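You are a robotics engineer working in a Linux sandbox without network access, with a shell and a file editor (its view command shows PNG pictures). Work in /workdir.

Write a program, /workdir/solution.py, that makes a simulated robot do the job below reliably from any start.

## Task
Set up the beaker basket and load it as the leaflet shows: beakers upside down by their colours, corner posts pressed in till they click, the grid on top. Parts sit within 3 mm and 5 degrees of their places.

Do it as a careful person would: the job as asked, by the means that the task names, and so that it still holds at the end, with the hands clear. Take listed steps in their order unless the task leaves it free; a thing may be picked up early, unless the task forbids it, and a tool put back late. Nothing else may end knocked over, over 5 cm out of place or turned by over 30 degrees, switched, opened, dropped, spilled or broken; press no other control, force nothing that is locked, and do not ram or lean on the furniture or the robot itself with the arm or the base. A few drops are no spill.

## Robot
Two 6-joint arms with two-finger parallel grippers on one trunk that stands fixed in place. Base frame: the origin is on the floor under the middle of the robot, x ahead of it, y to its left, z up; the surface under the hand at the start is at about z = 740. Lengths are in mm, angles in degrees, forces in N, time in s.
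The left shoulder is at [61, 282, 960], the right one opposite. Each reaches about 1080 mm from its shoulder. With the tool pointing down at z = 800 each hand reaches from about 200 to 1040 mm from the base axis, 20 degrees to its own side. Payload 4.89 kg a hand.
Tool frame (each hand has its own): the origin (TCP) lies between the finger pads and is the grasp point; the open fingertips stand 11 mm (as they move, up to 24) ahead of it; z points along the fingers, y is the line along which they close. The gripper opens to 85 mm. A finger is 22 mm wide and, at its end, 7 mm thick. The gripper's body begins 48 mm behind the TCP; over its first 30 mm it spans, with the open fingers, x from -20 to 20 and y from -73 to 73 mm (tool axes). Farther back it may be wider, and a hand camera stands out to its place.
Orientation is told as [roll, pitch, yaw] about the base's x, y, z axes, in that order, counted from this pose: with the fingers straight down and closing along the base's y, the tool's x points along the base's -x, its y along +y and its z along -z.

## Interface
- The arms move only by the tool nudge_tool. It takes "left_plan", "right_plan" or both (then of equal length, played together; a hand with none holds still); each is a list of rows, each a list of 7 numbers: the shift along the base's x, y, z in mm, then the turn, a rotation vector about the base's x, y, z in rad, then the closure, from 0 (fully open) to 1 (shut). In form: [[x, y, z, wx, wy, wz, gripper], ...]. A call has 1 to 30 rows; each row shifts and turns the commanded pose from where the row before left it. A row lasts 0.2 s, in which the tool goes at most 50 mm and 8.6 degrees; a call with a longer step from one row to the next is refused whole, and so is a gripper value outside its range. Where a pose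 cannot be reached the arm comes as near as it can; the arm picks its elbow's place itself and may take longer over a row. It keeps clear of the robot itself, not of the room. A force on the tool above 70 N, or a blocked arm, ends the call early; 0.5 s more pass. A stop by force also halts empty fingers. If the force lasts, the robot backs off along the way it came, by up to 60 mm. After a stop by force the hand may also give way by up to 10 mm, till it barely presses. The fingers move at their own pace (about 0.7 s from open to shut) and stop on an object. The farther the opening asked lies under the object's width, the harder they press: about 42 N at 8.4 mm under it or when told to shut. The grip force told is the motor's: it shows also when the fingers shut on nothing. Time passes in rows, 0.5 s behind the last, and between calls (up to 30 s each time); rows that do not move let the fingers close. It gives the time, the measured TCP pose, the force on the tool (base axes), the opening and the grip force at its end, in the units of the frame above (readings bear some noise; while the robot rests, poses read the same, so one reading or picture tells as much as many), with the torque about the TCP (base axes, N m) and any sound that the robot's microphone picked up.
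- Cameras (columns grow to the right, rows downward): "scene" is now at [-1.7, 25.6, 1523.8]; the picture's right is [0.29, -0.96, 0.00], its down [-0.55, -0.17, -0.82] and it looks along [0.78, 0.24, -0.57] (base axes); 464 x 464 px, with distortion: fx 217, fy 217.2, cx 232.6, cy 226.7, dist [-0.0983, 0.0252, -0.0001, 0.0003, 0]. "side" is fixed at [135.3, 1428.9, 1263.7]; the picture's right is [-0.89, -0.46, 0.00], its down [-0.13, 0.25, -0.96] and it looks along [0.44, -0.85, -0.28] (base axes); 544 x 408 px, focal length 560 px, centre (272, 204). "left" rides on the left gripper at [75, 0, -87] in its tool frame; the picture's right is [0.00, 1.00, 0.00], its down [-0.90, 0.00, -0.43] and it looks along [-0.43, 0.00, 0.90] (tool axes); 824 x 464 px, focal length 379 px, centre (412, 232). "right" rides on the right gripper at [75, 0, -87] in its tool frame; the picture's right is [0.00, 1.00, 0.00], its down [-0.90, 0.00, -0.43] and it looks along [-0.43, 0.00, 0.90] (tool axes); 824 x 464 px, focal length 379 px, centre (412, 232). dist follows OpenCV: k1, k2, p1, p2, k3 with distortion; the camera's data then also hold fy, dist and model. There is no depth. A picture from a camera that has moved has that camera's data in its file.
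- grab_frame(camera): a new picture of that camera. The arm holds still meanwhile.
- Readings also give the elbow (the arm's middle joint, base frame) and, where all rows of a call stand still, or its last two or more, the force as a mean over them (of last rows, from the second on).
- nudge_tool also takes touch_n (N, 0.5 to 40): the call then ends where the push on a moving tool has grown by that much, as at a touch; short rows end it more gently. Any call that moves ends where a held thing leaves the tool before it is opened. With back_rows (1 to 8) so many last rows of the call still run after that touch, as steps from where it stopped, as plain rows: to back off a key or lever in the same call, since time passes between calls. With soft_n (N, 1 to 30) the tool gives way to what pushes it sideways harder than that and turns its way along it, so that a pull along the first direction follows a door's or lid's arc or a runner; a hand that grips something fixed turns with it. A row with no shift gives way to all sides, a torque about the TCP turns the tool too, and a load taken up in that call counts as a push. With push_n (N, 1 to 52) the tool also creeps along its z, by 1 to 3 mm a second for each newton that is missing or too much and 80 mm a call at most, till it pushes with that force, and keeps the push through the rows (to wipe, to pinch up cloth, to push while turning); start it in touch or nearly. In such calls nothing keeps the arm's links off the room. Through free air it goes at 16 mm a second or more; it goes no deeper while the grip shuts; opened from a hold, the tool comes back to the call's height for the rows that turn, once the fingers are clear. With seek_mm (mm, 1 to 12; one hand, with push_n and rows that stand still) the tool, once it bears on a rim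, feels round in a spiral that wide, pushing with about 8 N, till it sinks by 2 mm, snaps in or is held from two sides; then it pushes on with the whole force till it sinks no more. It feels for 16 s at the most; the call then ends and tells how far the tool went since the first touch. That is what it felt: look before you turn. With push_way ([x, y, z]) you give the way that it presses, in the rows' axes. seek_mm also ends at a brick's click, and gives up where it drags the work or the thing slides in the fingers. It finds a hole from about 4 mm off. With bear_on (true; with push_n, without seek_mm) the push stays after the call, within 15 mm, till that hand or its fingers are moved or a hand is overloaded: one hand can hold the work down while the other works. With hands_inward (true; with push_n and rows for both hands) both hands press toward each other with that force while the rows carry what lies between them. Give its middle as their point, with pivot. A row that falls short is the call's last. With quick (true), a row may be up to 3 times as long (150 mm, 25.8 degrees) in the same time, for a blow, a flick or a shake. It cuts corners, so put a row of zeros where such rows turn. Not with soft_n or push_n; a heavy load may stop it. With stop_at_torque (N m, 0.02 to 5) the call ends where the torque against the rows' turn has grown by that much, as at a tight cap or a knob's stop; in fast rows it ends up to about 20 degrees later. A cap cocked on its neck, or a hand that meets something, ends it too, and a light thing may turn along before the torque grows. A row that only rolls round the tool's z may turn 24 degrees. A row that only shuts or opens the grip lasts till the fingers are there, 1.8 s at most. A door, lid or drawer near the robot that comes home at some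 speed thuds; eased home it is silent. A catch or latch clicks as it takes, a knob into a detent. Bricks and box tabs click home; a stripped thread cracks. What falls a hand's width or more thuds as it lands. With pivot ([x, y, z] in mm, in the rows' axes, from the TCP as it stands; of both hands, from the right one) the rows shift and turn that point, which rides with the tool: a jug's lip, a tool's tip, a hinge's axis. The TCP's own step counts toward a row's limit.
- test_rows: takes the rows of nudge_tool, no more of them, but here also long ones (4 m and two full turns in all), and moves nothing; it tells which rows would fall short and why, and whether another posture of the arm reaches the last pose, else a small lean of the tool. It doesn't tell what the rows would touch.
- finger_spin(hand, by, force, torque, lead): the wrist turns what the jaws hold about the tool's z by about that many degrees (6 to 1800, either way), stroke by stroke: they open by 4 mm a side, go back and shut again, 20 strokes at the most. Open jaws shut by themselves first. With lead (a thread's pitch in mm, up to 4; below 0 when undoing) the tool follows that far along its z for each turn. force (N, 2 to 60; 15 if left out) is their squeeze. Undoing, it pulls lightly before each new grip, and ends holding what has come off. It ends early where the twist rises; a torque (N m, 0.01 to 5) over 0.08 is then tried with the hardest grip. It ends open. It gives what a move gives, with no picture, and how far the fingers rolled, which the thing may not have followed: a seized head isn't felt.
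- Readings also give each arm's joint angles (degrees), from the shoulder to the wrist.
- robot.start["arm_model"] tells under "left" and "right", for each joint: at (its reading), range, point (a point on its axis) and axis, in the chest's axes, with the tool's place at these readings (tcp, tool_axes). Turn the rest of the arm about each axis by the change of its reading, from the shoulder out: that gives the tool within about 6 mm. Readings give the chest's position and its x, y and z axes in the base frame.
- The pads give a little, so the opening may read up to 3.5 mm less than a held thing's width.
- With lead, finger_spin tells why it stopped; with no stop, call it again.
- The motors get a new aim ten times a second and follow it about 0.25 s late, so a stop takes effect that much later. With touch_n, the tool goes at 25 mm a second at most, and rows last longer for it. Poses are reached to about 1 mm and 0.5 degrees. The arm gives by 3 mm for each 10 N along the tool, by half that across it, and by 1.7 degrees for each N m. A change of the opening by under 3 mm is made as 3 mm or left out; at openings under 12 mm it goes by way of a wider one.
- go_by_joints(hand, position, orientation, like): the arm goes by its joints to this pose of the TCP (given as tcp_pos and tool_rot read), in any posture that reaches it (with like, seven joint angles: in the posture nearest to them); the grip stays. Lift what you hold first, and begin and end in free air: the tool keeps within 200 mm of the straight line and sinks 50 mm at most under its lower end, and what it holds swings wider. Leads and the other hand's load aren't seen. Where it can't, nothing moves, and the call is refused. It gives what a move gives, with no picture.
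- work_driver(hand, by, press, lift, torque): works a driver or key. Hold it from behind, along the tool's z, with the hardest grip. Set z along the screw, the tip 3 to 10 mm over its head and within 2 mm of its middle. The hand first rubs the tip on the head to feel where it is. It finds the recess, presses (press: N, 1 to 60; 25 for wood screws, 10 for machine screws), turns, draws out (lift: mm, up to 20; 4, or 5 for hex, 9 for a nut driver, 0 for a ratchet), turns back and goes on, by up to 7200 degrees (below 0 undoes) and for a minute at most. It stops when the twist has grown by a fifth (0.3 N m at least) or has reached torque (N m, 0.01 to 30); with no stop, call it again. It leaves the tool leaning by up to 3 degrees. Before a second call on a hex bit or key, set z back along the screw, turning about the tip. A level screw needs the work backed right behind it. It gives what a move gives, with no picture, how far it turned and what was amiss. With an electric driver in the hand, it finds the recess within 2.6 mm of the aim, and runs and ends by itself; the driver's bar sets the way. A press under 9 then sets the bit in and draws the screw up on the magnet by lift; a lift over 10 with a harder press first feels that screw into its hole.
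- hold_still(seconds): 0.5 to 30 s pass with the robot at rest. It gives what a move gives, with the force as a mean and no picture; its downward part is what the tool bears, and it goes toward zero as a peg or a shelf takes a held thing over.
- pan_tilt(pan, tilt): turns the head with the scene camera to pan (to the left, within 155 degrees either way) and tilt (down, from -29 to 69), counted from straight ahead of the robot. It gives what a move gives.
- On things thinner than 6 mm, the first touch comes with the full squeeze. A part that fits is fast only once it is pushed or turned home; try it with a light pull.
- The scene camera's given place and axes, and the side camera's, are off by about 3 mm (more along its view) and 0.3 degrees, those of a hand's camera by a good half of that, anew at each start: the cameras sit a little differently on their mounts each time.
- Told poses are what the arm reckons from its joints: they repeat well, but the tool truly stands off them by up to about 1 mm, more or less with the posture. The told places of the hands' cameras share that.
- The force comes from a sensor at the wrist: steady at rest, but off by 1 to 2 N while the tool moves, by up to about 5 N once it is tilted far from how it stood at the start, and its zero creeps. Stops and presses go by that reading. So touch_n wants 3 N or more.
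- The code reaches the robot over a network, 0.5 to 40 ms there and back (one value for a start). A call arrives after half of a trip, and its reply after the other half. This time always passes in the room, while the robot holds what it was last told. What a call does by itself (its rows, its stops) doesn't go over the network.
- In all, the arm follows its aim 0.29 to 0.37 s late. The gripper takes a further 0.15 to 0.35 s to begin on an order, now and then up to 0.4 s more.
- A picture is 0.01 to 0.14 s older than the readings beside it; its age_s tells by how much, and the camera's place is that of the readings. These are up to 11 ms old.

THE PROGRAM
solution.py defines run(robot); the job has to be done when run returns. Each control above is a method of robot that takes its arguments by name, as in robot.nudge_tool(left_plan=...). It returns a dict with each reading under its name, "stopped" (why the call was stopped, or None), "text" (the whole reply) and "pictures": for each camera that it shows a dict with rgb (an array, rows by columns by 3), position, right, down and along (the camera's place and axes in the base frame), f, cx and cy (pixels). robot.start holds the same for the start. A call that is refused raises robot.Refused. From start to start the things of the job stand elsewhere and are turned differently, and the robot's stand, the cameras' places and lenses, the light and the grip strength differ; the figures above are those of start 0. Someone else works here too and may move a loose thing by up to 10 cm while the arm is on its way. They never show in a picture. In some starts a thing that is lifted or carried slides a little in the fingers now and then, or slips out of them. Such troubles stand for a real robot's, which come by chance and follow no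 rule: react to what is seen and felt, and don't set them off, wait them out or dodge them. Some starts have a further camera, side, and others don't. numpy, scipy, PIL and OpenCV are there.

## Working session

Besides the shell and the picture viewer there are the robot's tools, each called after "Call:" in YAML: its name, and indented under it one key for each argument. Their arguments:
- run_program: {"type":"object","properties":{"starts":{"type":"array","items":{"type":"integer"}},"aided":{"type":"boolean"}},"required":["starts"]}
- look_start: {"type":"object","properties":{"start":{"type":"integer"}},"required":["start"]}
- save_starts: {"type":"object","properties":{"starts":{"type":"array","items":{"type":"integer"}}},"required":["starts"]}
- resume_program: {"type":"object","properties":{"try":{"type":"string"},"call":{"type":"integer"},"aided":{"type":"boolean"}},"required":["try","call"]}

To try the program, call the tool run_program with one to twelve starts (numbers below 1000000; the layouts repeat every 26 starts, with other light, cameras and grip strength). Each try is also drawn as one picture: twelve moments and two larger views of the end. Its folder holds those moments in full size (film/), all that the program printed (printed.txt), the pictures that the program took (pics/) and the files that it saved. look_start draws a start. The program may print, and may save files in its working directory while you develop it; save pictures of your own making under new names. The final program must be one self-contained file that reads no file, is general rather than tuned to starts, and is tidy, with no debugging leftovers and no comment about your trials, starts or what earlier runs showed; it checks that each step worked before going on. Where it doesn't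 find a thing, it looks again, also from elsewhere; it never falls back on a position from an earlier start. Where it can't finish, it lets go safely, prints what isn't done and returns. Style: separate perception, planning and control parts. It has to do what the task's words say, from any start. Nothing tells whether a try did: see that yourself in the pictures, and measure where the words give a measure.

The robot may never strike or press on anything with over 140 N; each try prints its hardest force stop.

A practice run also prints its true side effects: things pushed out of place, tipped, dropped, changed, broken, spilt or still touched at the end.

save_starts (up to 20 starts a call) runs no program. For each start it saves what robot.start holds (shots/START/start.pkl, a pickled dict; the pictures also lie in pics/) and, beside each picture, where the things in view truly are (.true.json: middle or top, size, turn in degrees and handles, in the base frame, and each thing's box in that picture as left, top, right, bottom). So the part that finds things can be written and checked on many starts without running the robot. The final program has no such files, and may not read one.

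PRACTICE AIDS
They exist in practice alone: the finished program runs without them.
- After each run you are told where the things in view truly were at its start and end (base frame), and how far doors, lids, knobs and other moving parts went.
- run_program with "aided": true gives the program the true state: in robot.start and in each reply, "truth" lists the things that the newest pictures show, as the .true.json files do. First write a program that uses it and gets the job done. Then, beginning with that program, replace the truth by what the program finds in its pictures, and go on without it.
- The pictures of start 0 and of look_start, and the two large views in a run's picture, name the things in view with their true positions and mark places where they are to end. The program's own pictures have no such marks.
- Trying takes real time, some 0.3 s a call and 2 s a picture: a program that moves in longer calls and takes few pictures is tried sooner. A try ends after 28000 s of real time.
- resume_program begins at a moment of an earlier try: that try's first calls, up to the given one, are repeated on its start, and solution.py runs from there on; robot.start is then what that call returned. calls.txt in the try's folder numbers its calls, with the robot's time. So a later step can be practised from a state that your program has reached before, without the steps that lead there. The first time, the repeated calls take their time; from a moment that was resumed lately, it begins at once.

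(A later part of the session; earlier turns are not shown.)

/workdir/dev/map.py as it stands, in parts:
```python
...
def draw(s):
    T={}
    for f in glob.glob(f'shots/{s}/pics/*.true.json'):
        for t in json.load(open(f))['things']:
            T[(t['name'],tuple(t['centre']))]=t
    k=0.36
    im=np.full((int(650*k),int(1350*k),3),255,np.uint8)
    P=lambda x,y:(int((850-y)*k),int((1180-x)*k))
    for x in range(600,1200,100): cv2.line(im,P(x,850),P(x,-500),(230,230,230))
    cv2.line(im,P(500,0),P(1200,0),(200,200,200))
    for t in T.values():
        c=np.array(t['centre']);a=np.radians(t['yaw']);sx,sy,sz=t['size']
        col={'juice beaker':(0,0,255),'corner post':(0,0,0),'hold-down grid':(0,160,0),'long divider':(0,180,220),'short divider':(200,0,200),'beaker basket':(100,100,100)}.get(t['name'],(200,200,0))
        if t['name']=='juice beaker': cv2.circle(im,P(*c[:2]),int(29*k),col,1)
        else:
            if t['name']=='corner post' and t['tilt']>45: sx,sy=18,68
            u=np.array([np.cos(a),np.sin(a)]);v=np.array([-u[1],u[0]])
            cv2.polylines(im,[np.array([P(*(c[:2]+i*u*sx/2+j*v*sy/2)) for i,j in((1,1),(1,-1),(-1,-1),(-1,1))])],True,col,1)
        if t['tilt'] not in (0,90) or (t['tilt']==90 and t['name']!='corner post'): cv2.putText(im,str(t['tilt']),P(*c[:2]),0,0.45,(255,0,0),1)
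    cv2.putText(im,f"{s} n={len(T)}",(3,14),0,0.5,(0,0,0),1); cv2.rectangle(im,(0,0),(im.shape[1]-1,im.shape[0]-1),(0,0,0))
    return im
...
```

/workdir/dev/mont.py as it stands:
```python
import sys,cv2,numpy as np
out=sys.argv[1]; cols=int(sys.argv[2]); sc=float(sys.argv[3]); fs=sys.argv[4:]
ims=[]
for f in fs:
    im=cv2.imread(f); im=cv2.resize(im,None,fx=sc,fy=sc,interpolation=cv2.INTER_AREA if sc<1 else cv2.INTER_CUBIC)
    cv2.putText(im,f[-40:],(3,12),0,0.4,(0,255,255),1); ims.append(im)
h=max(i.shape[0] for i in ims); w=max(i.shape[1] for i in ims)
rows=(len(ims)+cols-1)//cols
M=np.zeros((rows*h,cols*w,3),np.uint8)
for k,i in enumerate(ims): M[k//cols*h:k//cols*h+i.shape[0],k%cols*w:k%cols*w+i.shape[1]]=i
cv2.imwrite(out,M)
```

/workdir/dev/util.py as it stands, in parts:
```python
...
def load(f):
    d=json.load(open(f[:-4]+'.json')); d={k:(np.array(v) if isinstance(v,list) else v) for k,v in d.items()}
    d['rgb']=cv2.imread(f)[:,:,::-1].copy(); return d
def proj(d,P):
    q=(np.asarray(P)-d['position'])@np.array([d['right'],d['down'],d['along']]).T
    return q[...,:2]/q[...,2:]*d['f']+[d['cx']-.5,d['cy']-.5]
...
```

View /tmp/m.png

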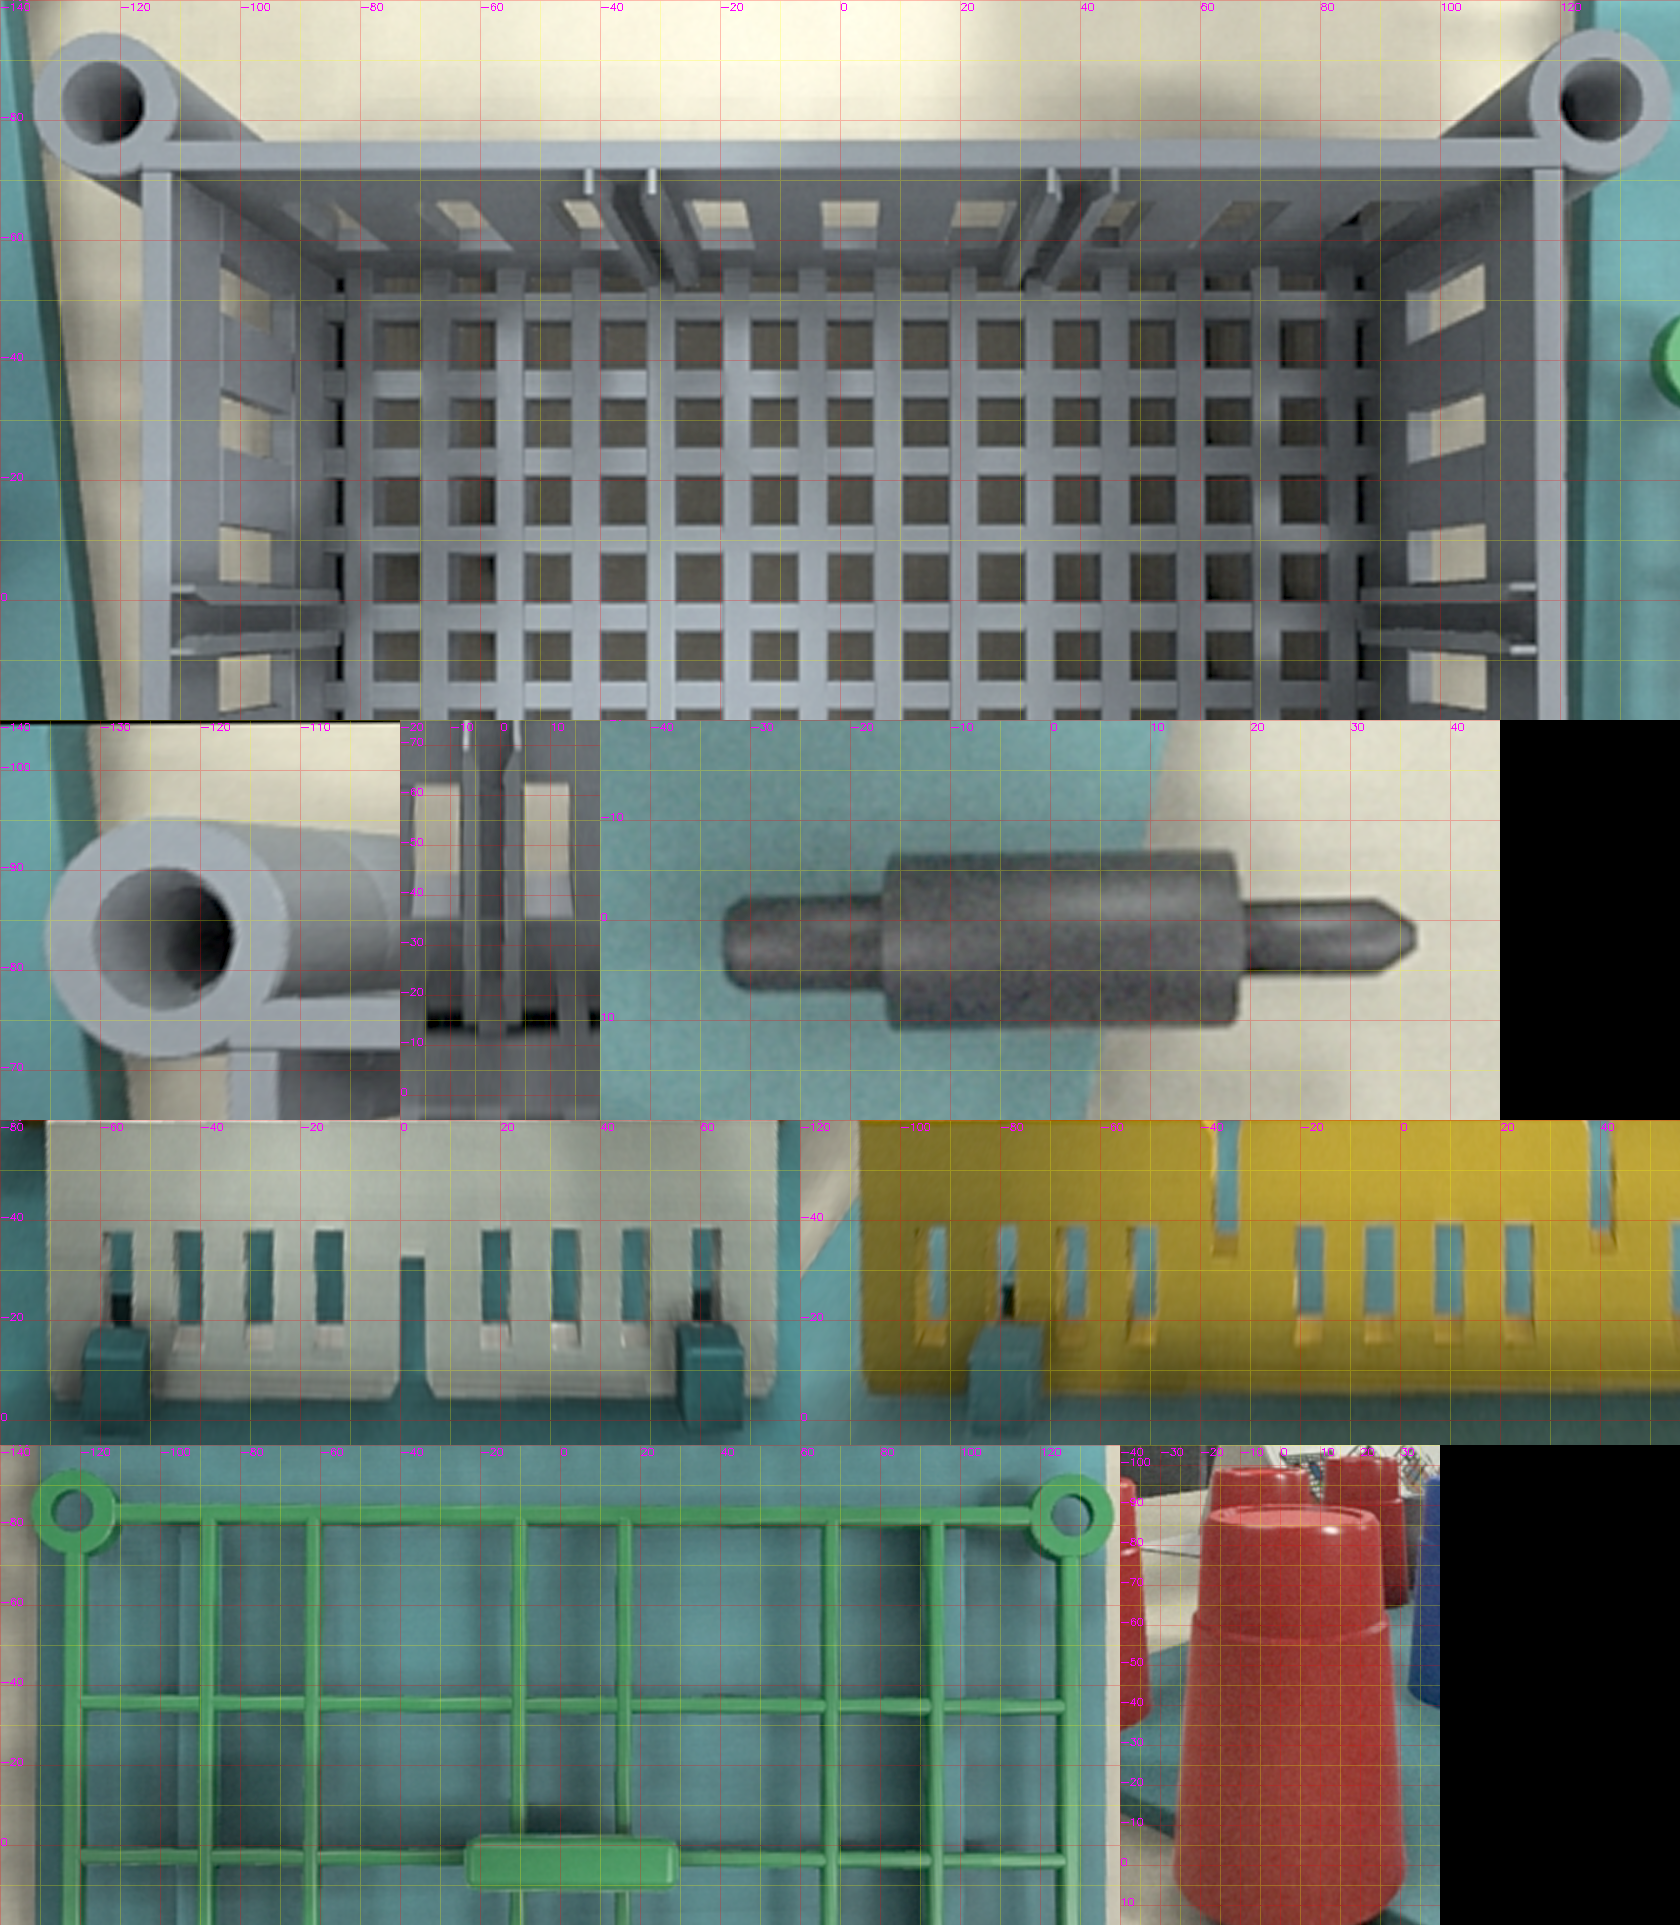

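```bash
cd /workdir; cat > dev/colstat.py <<'E'
import sys,glob,json; sys.path.insert(0,'dev')
from util import *
from collections import defaultdict
def truth(s):
    T={}
    for f in glob.glob(f'shots/{s}/pics/*.true.json'):
        for t in json.load(open(f))['things']: T[(t['name'],tuple(t['centre']))]=t
    return list(T.values())
if __name__=='__main__':
  W=np.full((700,1500,3),255,np.uint8)
  for s in range(26):
    for h in('left','right'):
        d=load(f'shots/{s}/pics/000_{h}.png'); im=cv2.GaussianBlur(d['rgb'].astype(np.float32),(0,0),1)
        g=np.abs(cv2.Sobel(im,-1,1,0)).sum(2)+np.abs(cv2.Sobel(im,-1,0,1)).sum(2)
        P=np.c_[np.random.uniform(620,960,6000),np.random.uniform(-280,650,6000),np.full(6000,750)]
        for t in truth(s):
            if t['name'] in('corner post','short divider'): P=np.r_[P,t['centre']+np.random.uniform(-1,1,(60,3))*([6,6,6] if 'post' in t['name'] else [1,60,28])]
        uv=proj(d,P).round().astype(int); ok=(uv[:,0]>=0)&(uv[:,0]<824)&(uv[:,1]>=0)&(uv[:,1]<280); uv=uv[ok]
        uv=uv[g[uv[:,1],uv[:,0]]<110]
        c=im[uv[:,1],uv[:,0]]; l=np.log(c+8)
        a=l[:,0]-l[:,1]; b=l[:,2]-l[:,1]; v=c.max(1)
        for ci,ai,bi,vi in zip(c,a,b,v):
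            col=tuple(int(x*.85) for x in ci[::-1])
            cv2.circle(W,(int(280+ai*250),int(300-bi*250)),0,col)
            if abs(ai)<.3 and abs(bi)<.45: cv2.circle(W,(int(1000+(bi-ai)*400),int(690-vi*2.6)),0,col)
            if vi<110 and abs(bi)<.3 and abs(ai)<.8: cv2.circle(W,(int(1420+ai*250),int(690-vi*5)),0,col)
  for k in np.arange(-1,1.6,.25):
    cv2.putText(W,'%.2f'%k,(int(280+k*250)-14,12),0,.35,(0,0,0)); cv2.putText(W,'%.2f'%k,(0,int(300-k*250)+4),0,.35,(0,0,0))
  for k in np.arange(-.4,.41,.2): cv2.putText(W,'%.1f'%k,(int(1000+k*400)-12,12),0,.35,(0,0,0))
  for k in (-.75,-.5,-.25,0): cv2.putText(W,'%.2f'%k,(int(1420+k*250)-14,12),0,.35,(0,0,0))
  for k in range(0,256,50): cv2.putText(W,str(k),(780,int(690-k*2.6)),0,.35,(0,0,0))
  cv2.imwrite('/tmp/m.png',W)
E
python3 dev/colstat.py
python3 - <<'E'
import pickle,numpy as np
from scipy.spatial.transform import Rotation as Rot
np.set_printoptions(precision=2,suppress=True)
R0=np.diag([-1.,1,-1])
for s in range(6):
    d=pickle.load(open(f'shots/{s}/start.pkl','rb'))
    for h in('left','right'):
        R=Rot.from_euler('xyz',d[h+'_tool_rot'],degrees=True).as_matrix()@R0; p=d['pictures'][h]
        print(s,h,R.T@(p['position']-d[h+'_tcp_pos']),(R.T@p['along']*100),p['f'],p['cx'],p['cy'],list(p)[7:])
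E
```

```text
0 left [ 75.4   0.7 -88.2] [-43.17   0.13  90.2 ] 379.3 412.0 232.0 ['age_s', 'rgb']
0 right [ 74.41   1.79 -87.4 ] [-43.19   0.07  90.19] 379.3 412.0 232.0 ['age_s', 'rgb']
1 left [ 74.9    0.87 -88.3 ] [-42.91  -0.05  90.32] 379.3 412.0 232.0 ['age_s', 'rgb']
1 right [ 74.05   1.72 -87.23] [-42.87  -0.02  90.35] 379.3 412.0 232.0 ['age_s', 'rgb']
2 left [ 75.1   0.6 -88.4] [-43.06  -0.06  90.26] 379.3 412.0 232.0 ['age_s', 'rgb']
2 right [ 74.2   1.6 -87.4] [-43.07  -0.11  90.26] 379.3 412.0 232.0 ['age_s', 'rgb']
3 left [ 75.3   1.  -88. ] [-43.1   -0.21  90.24] 379.3 412.0 232.0 ['age_s', 'rgb']
3 right [ 74.2    1.47 -87.3 ] [-43.14  -0.06  90.21] 379.3 412.0 232.0 ['age_s', 'rgb']
4 left [ 75.1   0.7 -88.3] [-42.88   0.02  90.34] 379.3 412.0 232.0 ['age_s', 'rgb']
4 right [ 74.1    1.57 -87.3 ] [-42.91   0.12  90.32] 379.3 412.0 232.0 ['age_s', 'rgb']
5 left [ 75.5    0.64 -88.2 ] [-43.19  -0.05  90.19] 379.3 412.0 232.0 ['age_s', 'rgb']
5 right [ 74.2   1.5 -87.4] [-43.1   -0.01  90.24] 379.3 412.0 232.0 ['age_s', 'rgb']
```

View /tmp/m.png

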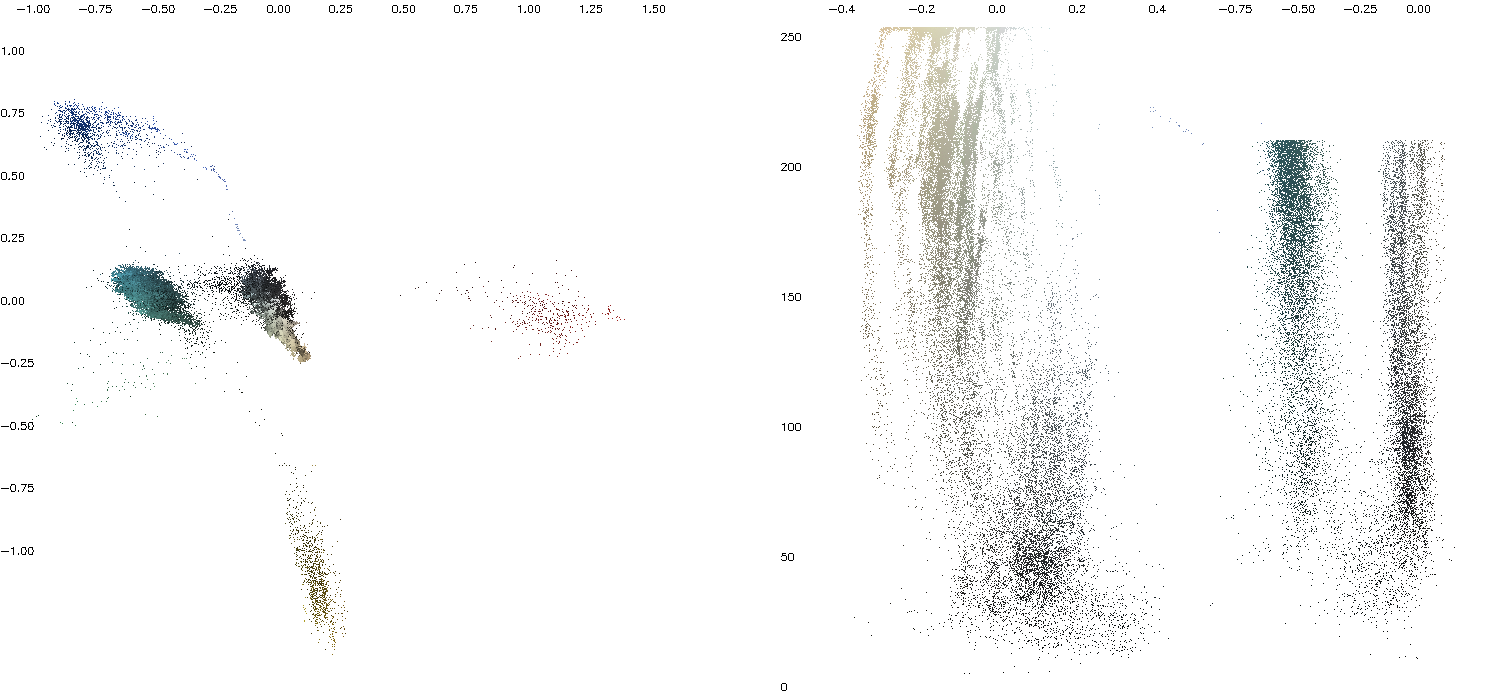

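```bash
cd /workdir; mkdir -p dev/src; cat > dev/src/00_head.py <<'E'
"""Sets up and loads the beaker basket: dividers, beakers, corner posts, hold-down grid.

Lengths are in mm. A pose is a 4 x 4 matrix in the robot's base frame; a "hold" is the pose
of a part in the frame of the tool that grips it.
"""
import itertools
from dataclasses import dataclass, field
from functools import lru_cache

import cv2
import numpy as np
from scipy.optimize import least_squares
from scipy.spatial.transform import Rotation

# ======================================================================================
# Geometry
# ======================================================================================

X, Y, Z = np.eye(3)


def unit(v):
    return np.asarray(v, float) / (np.linalg.norm(v) + 1e-12)


def turn(axis, degrees):
    """Rotation matrix about a unit axis."""
    x, y, z = axis
    k = np.array([[0, -z, y], [z, 0, -x], [-y, x, 0]])
    angle = np.radians(degrees)
    return np.eye(3) + np.sin(angle) * k + (1 - np.cos(angle)) * k @ k


def pose_of(position=(0, 0, 0), rotation=np.eye(3)):
    pose = np.eye(4)
    pose[:3, :3], pose[:3, 3] = rotation, position
    return pose


def inverse(pose):
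    return pose_of(-pose[:3, :3].T @ pose[:3, 3], pose[:3, :3].T)


def apply(pose, points):
    return np.asarray(points, float) @ pose[:3, :3].T + pose[:3, 3]


def shifted(pose, shift):
    return pose_of(pose[:3, 3] + shift, pose[:3, :3])


def displaced(pose, step):
    """The pose after a step: a shift and a rotation vector, both in base axes."""
    return pose_of(pose[:3, 3] + step[:3], Rotation.from_rotvec(step[3:6]).as_matrix() @ pose[:3, :3])


def step_between(first, second):
    spin = Rotation.from_matrix(second[:3, :3] @ first[:3, :3].T).as_rotvec()
    return np.concatenate([second[:3, 3] - first[:3, 3], spin])


def distance(first, second):
    return float(np.linalg.norm(second[:3, 3] - first[:3, 3]))


def turn_between(first, second):
    return float(np.degrees(np.linalg.norm(step_between(first, second)[3:])))


def angle_between(u, v):
    return float(np.degrees(np.arccos(np.clip(unit(u) @ unit(v), -1, 1))))


def swing(u, v):
    """The shortest rotation that takes the direction u to v."""
    return turn(unit(np.cross(u, v)), angle_between(u, v))


def heading(v):
    return float(np.degrees(np.arctan2(v[1], v[0])))


def wrap(degrees):
    return (degrees + 180.0) % 360.0 - 180.0


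def ramp(value, zero, one):
    return np.clip((value - zero) / (one - zero), 0, 1)


def lattice(xs, ys, zs):
    return np.array(list(itertools.product(xs, ys, zs)), float)


def circle(radius, z, count=36, centre=(0, 0)):
    a = np.linspace(0, 2 * np.pi, count, endpoint=False)
    return np.stack([centre[0] + radius * np.cos(a), centre[1] + radius * np.sin(a), np.full(count, z)], 1)


E
cat > dev/src/20_arm.py <<'E'
# ======================================================================================
# The robot's build
# ======================================================================================

SIDES = ("left", "right")
OTHER = {"left": "right", "right": "left"}
TOOL_DOWN = np.diag([-1.0, 1.0, -1.0])
MIRROR = np.array([1.0, -1.0, 1.0])
SHOULDER = np.array([60.0, 420.0, 960.0])           # of the left arm; the right one is its mirror image
UPPER_ARM, FOREARM, ARM_OFFSET, WRIST_LINK, WRIST_TO_TCP = 425.0, 392.2, 133.5, 100.0, 242.0
JOINT_LOW = np.array([-100.0, -40.0, 13.0, -25.0, 22.0, -168.0])
JOINT_HIGH = np.array([70.0, 108.0, 150.0, 250.0, 158.0, 168.0])
FULL_OPENING = 85.0


def tool_rotation(yaw, lean=0.0):
    """Fingers down, then leaned about their closing line so that they point toward the heading yaw."""
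    return turn(Z, yaw) @ turn(Y, -lean) @ TOOL_DOWN


def mirrored(pose):
    return pose_of(pose[:3, 3] * MIRROR, pose[:3, :3] * np.outer(MIRROR, MIRROR))


def shoulder_of(side):
    return SHOULDER if side == "left" else SHOULDER * MIRROR


def arm_chain(side, joints):
    """The tool's pose and the points where the arm's links meet, for six joint angles."""
    q1, q2, q3, q4, q5, q6 = joints
    plane = turn(Z, -q1)
    elbow = turn(Y, q2) @ Z * UPPER_ARM
    wrist = elbow + turn(Y, q2 + q3) @ Z * FOREARM
    link = turn(Y, q2 + q3 - q4)
    rotation = link @ turn(X, q5 - 90) @ turn(Z, q6) @ TOOL_DOWN
    aside = -Y * ARM_OFFSET
    centre = wrist + aside + link[:, 0] * WRIST_LINK
    points = np.array([aside, elbow + aside, elbow, wrist, wrist + aside, centre]) @ plane.T + SHOULDER
    tool = pose_of(plane @ (centre + rotation[:, 2] * WRIST_TO_TCP) + SHOULDER, plane @ rotation)
    return (tool, points) if side == "left" else (mirrored(tool), points * MIRROR)


def solve_joints(side, tool):
    """Joint angles for a tool pose with the elbow up and the wrist unflipped, or None."""
    if side == "right":
        tool = mirrored(tool)
    centre = tool[:3, 3] - tool[:3, 2] * WRIST_TO_TCP - SHOULDER
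    span = np.hypot(centre[0], centre[1])
    if span < 2 * ARM_OFFSET:
        return None
    q1 = -heading(centre) - np.degrees(np.arcsin(ARM_OFFSET / span))
    back = turn(Z, q1)
    centre, rotation = back @ centre, back @ tool[:3, :3]
    pitch = np.degrees(np.arctan2(-rotation[0, 2], -rotation[2, 2]))
    q5 = 90 + np.degrees(np.arcsin(np.clip(rotation[1, 2], -1, 1)))
    link = turn(Y, pitch)
    q6 = heading((link @ turn(X, q5 - 90)).T @ -rotation[:, 0])
    wrist = centre - link[:, 0] * WRIST_LINK
    bend = (wrist[0] ** 2 + wrist[2] ** 2 - UPPER_ARM ** 2 - FOREARM ** 2) / (2 * UPPER_ARM * FOREARM)
    if abs(bend) > 1:
        return None
    q3 = np.arccos(bend)
    q2 = np.arctan2(wrist[0], wrist[2]) - np.arctan2(FOREARM * np.sin(q3), UPPER_ARM + FOREARM * bend)
    q2, q3 = np.degrees([q2, q3])
    joints = np.array([q1, q2, q3, q2 + q3 - pitch, q5, q6])
    return joints if np.all(joints >= JOINT_LOW) and np.all(joints <= JOINT_HIGH) else None


def arm_balls(side, joints):
    """Balls (x, y, z, radius) that cover the arm from its shoulder to the wrist's last joint."""
    points = arm_chain(side, joints)[1]
    links = zip(points[:-1], points[1:], (68, 68, 52, 55, 55), (7, 3, 9, 4, 4))
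    return np.vstack([np.c_[np.linspace(a, b, count), np.full(count, radius)] for a, b, radius, count in links])


def fingertip(opening):
    """How far the fingertips stand ahead of the TCP."""
    return float(np.interp(opening, [0, 18, 30, 45, 60, 73, 85], [24.3, 24.4, 23.7, 22.0, 19.0, 15.4, 11.0]))


def finger_pieces(opening):
    """Convex pieces (their corners, in the tool's frame) that cover both fingers."""
    tip, half = fingertip(opening), opening / 2
    pad = np.vstack([lattice((-11, 11), (half, half + 7.5), (tip, tip - 38)),
                     lattice((-8, 8), (half + 14,), (tip - 6, tip - 38))])
    knuckle = np.vstack([lattice((-14, 14), (half, half + 18), (tip - 38,)),
                         lattice((-20, 20), (half - 1, half + 33), (tip - 44,)),
                         lattice((-20, 20), (8, 72), (-70,))])
    return [pad, pad * MIRROR, knuckle, knuckle * MIRROR]


@lru_cache(maxsize=None)
def hand_balls(opening):
    """Balls (x, y, z, radius, in the tool's frame) that cover the fingers, the gripper and its camera."""
    tip, half = fingertip(opening), opening / 2
    across = (-9.5, -4.75, 0, 4.75, 9.5)
    finger = [(lattice(across, (half + 1.5, half + 6), tip - np.array([1.2, 6, 12, 19, 27, 36])), 1.6),
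              (lattice((-4, 4), (half + 10,), tip - np.array([10, 17, 25, 33])), 4.0),
              (lattice((-10, 10), (half + 7,), (tip - 48,)), 9.5),
              (np.linspace((0, half + 23, tip - 49), (0, half * 0.25 + 54, -68), 4), 11.0),
              (lattice((0,), (14,), (-66,)), 20.0),
              (lattice((0,), (25, 52), (-85,)), 22.0)]
    body = [(lattice((0,), (0,), (-125, -150, -175, -205)), 43.0),
            (lattice((-42,), (0,), (-98, -112)), 21.0),
            (lattice((84,), (0,), (-100,)), 21.0),
            (lattice((58,), (0,), (-116,)), 14.0)]
    groups = finger + [(points * MIRROR, radius) for points, radius in finger] + body
    return np.vstack([np.c_[points, np.full(len(points), radius)] for points, radius in groups])


E
cat dev/src/00_head.py dev/src/20_arm.py > /tmp/t.py; cat >> /tmp/t.py <<'E'
import re
np.set_printoptions(precision=1,suppress=True,linewidth=200)
JOINT_LOW[2]=0
for l in open('runs/004_start0/printed.txt'):
    m=re.match(r'(left|right) (\[.*?\]) (\[.*?\]) (\[.*?\]) None (\[.*?\])',l)
    if m:
        s=m[1];p,r,q=[np.array(eval(m[i])) for i in (3,4,5)];q=np.delete(q,2)
        T=pose_of(p,Rotation.from_euler('xyz',r,degrees=True).as_matrix()@TOOL_DOWN)
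        F=arm_chain(s,q)[0]; j=solve_joints(s,T)
        print(s,F[:3,3]-p,round(turn_between(F,T),2),None if j is None else j-q)
E
python3 /tmp/t.py
```

```text
left [ 0.1 -0.   0.7] 0.06 [ 0.   0.   0.   0.   0.1 -0. ]
left [0.1 0.6 0.4] 0.04 [ 0.  0.  0.  0. -0.  0.]
left [ 0.  -0.3  0.7] 0.09 [-0.   0.   0.   0.   0.1 -0. ]
left [0.3 1.1 0.2] 0.08 [ 0.1 -0.   0.1  0.1  0.   0. ]
left [0.5 0.4 1.3] 0.09 [ 0.   0.   0.1  0.1 -0.  -0. ]
left [0.5 0.2 0.3] 0.01 [ 0.  -0.   0.1  0.1 -0.   0. ]
left [-0.   1.2 -0.7] 0.12 [ 0.1 -0.1  0.   0.1 -0.   0.1]
left [ 0.1  0.4 -0.5] 0.06 [ 0.  -0.1  0.1  0.  -0.   0. ]
left [0.3 0.6 0.4] 0.09 [ 0.  -0.   0.1  0.  -0.  -0.1]
left [ 0.   0.2 -0.3] 0.05 [ 0. -0.  0.  0. -0. -0.]
left [0.  0.6 0.2] 0.05 [ 0.  -0.2  0.5  0.3  0.  -0. ]
left [0.4 0.1 0.1] 0.05 [ 0.  -0.   0.1  0.   0.   0. ]
right [ 0.5 -1.2 -0.7] 0.08 [ 0.1 -0.  -0.   0.  -0.1  0.1]
right [-0.  -0.5 -0.3] 0.11 [ 0.  -0.  -0.   0.  -0.1 -0. ]
right [ 1.1 -0.9 -0.2] 0.06 [ 0.1 -0.   0.  -0.  -0.   0.1]
right [-0.1 -0.4 -0.6] 0.12 [ 0.  -0.  -0.   0.   0.   0.1]
right [ 0.6 -1.   0.1] 0.08 [ 0.1 -0.   0.1 -0.  -0.   0. ]
right [ 0.2 -0.4 -0.1] 0.09 [ 0.  -0.   0.   0.1  0.1  0.1]
```

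```bash
cd /workdir; cat dev/src/00_head.py dev/src/20_arm.py > solution.py; cat >> solution.py <<'E'
import pickle
def run(robot):
    st={'l':robot.start}; data=[]; truth={}
    def note(r):
        for t in r.get('truth',[]): truth[(t['name'],tuple(np.round(np.array(t['centre'])/15)))]=t
    note(robot.start)
    def pose(s): return pose_of(st['l'][s+'_tcp_pos'],Rotation.from_euler('xyz',st['l'][s+'_tool_rot'],degrees=True).as_matrix()@TOOL_DOWN)
    def go(s,T):
        a,b=solve_joints(s,pose(s)),solve_joints(s,T)
        if b is None: print('unreach',s,T[:3,3]); return False
        if a is None: a=np.delete(st['l'][s+'_joint angles'],2)
        for n in range(1,200):
            P=[arm_chain(s,q)[0] for q in np.linspace(a,b,n+1)]
            rows=[step_between(p,q) for p,q in zip(P,P[1:])]
            if all(np.linalg.norm(r[:3])<45 and np.linalg.norm(r[3:])<.14 for r in rows): break
        rows=[[*map(float,r),0] for r in rows]
        for i in range(0,len(rows),30): st['l']=robot.nudge_tool(**{s+'_plan':rows[i:i+30]})
        if st['l']['stopped'] or distance(pose(s),T)>4: print(st['l']['stopped'],distance(pose(s),T))
        return True
    def shot(s,tag):
        r=robot.grab_frame(camera=s); note(r)
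        p=dict(r['pictures'][s]); p['rgb']=cv2.imencode('.png',p['rgb'])[1]
        data.append((tag,s,pose(s),st['l'][s+'_grip_width'],p))
    def look(s,tag,target,dist,yaw,lean):
        for extra in (0,10,20,30,40):
            R=tool_rotation(heading(np.array(target)-shoulder_of(s))+yaw,lean+extra)
            T=pose_of(np.array(target)-R@(np.array([75,0,-87])+dist*unit([-.33,0,.94])),R)
            if solve_joints(s,T) is not None:
                go(s,T); shot(s,tag); return
        print('no view',s,tag,yaw)
    for y in (-380,-130):
        go('right',pose_of([640,y,1040],tool_rotation(0))); shot('right','survey')
    go('right',pose_of([480,-450,1050],tool_rotation(0)))
    for y in (0,270,540):
        go('left',pose_of([620,y,1040],tool_rotation(0))); shot('left','survey')
    get=lambda n:[np.array(t['centre']) for t in truth.values() if t['name']==n]
    b=get('beaker basket')[0]+[0,0,32]
    look('left','div',get('long divider')[0]-[30,0,0],260,0,15)
    look('left','div',get('long divider')[0]-[30,0,0],260,-70,5)
    look('left','grid',get('hold-down grid')[0],280,0,10)
    look('left','leaflet',b+[230,0,60],420,0,35)
    for yaw,lean,d in ((-105,10,260),(-50,0,280),(0,25,300),(50,0,280),(105,10,260)): look('left','cal',b,d,yaw,lean)
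    go('left',pose_of([480,520,1050],tool_rotation(0)))
    for yaw,lean,d in ((-25,25,350),(25,35,350)): look('right','cal',b,d,yaw,lean)
    p=np.mean(get('corner post'),0)
    look('right','post',p,290,-30,0); look('right','post',p,290,50,5)
    p=np.mean(get('juice beaker'),0)
    look('right','beaker',p,310,30,10); look('right','beaker',p,310,-40,10)
    pickle.dump((data,list(truth.values())),open('data.pkl','wb'))
E
```

```text
(no output)
```

Call:
run_program:
  starts: [0,1]
  aided: true

```text
start 0: the program ran to its end; ended at 55 s after 42 calls; force stops 0; side effects: none; picture: runs/006_start0/film.png
truly, at the start (base frame, mm): beaker basket middle [795.0, 260.0, 772.0], turned -90.0 degrees; long divider middle [690.0, 557.0, 776.0], turned -91.0 degrees; short divider middle [630.0, 559.0, 776.0], turned -91.0 degrees; short divider middle [626.0, -65.0, 776.0], turned -83.0 degrees; juice beaker middle [883.0, -57.0, 790.0], turned -69.0 degrees; juice beaker middle [774.0, 45.0, 790.0], turned -83.0 degrees; juice beaker middle [794.0, -184.0, 790.0], turned 31.0 degrees; juice beaker middle [909.0, -145.0, 790.0], turned -103.0 degrees; juice beaker middle [785.0, -47.0, 790.0], turned -83.0 degrees; juice beaker middle [889.0, 65.0, 790.0], turned -6.0 degrees; hold-down grid middle [831.0, 554.0, 770.0], turned -91.0 degrees; corner post middle [634.0, 71.0, 757.0], turned 19.0 degrees; corner post middle [728.0, -15.0, 757.0], turned -51.0 degrees; corner post middle [655.0, -39.0, 757.0], turned -2.0 degrees; corner post middle [667.0, -177.0, 757.0], turned 12.0 degrees; beaker basket grid board middle [765.0, 555.0, 752.0], turned -91.0 degrees
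truly, at the end (base frame, mm): beaker basket middle [795.0, 260.0, 772.0], turned -90.0 degrees; long divider middle [690.0, 557.0, 776.0], turned -91.0 degrees; short divider middle [630.0, 559.0, 776.0], turned -91.0 degrees; short divider middle [626.0, -65.0, 776.0], turned -83.0 degrees; juice beaker middle [883.0, -57.0, 790.0], turned -69.0 degrees; juice beaker middle [774.0, 45.0, 790.0], turned -83.0 degrees; juice beaker middle [794.0, -184.0, 790.0], turned 31.0 degrees; juice beaker middle [909.0, -145.0, 790.0], turned -103.0 degrees; juice beaker middle [785.0, -47.0, 790.0], turned -83.0 degrees; juice beaker middle [889.0, 65.0, 790.0], turned -6.0 degrees; hold-down grid middle [831.0, 554.0, 770.0], turned -91.0 degrees; corner post middle [634.0, 71.0, 757.0], turned 19.0 degrees; corner post middle [728.0, -15.0, 757.0], turned -51.0 degrees; corner post middle [655.0, -39.0, 757.0], turned -2.0 degrees; corner post middle [667.0, -177.0, 757.0], turned 12.0 degrees; beaker basket beaker board middle [760.0, -50.0, 752.0], turned -83.0 degrees

start 1: the program ran to its end; ended at 57 s after 42 calls; force stops 0; side effects: none; picture: runs/006_start1/film.png
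truly, at the start (base frame, mm): beaker basket middle [809.0, 300.0, 772.0], turned 13.0 degrees; long divider middle [750.0, 599.0, 776.0], turned -90.0 degrees; short divider middle [690.0, 599.0, 776.0], turned -90.0 degrees; short divider middle [685.0, 5.0, 776.0], turned -90.0 degrees; juice beaker middle [937.0, 5.0, 790.0], turned -90.0 degrees; juice beaker middle [845.0, 97.0, 790.0], turned -90.0 degrees; juice beaker middle [801.0, -93.0, 790.0], turned -103.0 degrees; juice beaker middle [931.0, -101.0, 790.0], turned -81.0 degrees; juice beaker middle [845.0, 5.0, 790.0], turned -90.0 degrees; juice beaker middle [937.0, 97.0, 790.0], turned -90.0 degrees; hold-down grid middle [891.0, 599.0, 770.0], turned -90.0 degrees; corner post middle [726.0, 121.0, 757.0], turned -55.0 degrees; corner post middle [726.0, 60.0, 757.0], turned -56.0 degrees; corner post middle [753.0, -2.0, 757.0], turned 60.0 degrees; corner post middle [631.0, -98.0, 750.0], turned 54.0 degrees; beaker basket grid board middle [825.0, 599.0, 752.0], turned -90.0 degrees
truly, at the end (base frame, mm): beaker basket middle [809.0, 300.0, 772.0], turned 13.0 degrees; long divider middle [750.0, 599.0, 776.0], turned -90.0 degrees; short divider middle [690.0, 599.0, 776.0], turned -90.0 degrees; short divider middle [685.0, 5.0, 776.0], turned -90.0 degrees; juice beaker middle [937.0, 5.0, 790.0], turned -90.0 degrees; juice beaker middle [845.0, 97.0, 790.0], turned -90.0 degrees; juice beaker middle [801.0, -93.0, 790.0], turned -103.0 degrees; juice beaker middle [931.0, -101.0, 790.0], turned -81.0 degrees; juice beaker middle [845.0, 5.0, 790.0], turned -90.0 degrees; juice beaker middle [937.0, 97.0, 790.0], turned -90.0 degrees; hold-down grid middle [891.0, 599.0, 770.0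], turned -90.0 degrees; corner post middle [726.0, 121.0, 757.0], turned -55.0 degrees; corner post middle [726.0, 60.0, 757.0], turned -56.0 degrees; corner post middle [753.0, -2.0, 757.0], turned 60.0 degrees; corner post middle [631.0, -98.0, 750.0], turned 54.0 degrees; beaker basket beaker board middle [820.0, 5.0, 752.0], turned -90.0 degrees
```

```bash
cd /workdir; ls runs; ls -la runs/*start1 | tail -12; df -h . | tail -1
```

```text
002_start1
004_start0
005_start0
006_start0
006_start1

runs/006_start1:
total 12960
drwxr-xr-x 4 agent agent     4096 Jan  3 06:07 .
drwxr-xr-x 7 agent agent     4096 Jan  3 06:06 ..
-rw-r--r-- 1 agent agent      866 Jan  1  1970 calls.txt
-rw-r--r-- 1 agent agent 11921814 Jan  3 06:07 data.pkl
drwxr-xr-x 2 agent agent     4096 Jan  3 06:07 film
-rw-r--r-- 1 agent agent  1311107 Jan  1  1970 film.png
drwxr-xr-x 2 agent agent     4096 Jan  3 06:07 pics
-rw-r--r-- 1 agent agent        0 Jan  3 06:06 printed.txt
-rw-r--r-- 1 agent agent    10882 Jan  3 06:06 solution.py
/dev/vda        252G  1.6G   80G   2% /
```

```bash
cd /workdir; cp solution.py dev/collect.py
```

```text
(no output)
```

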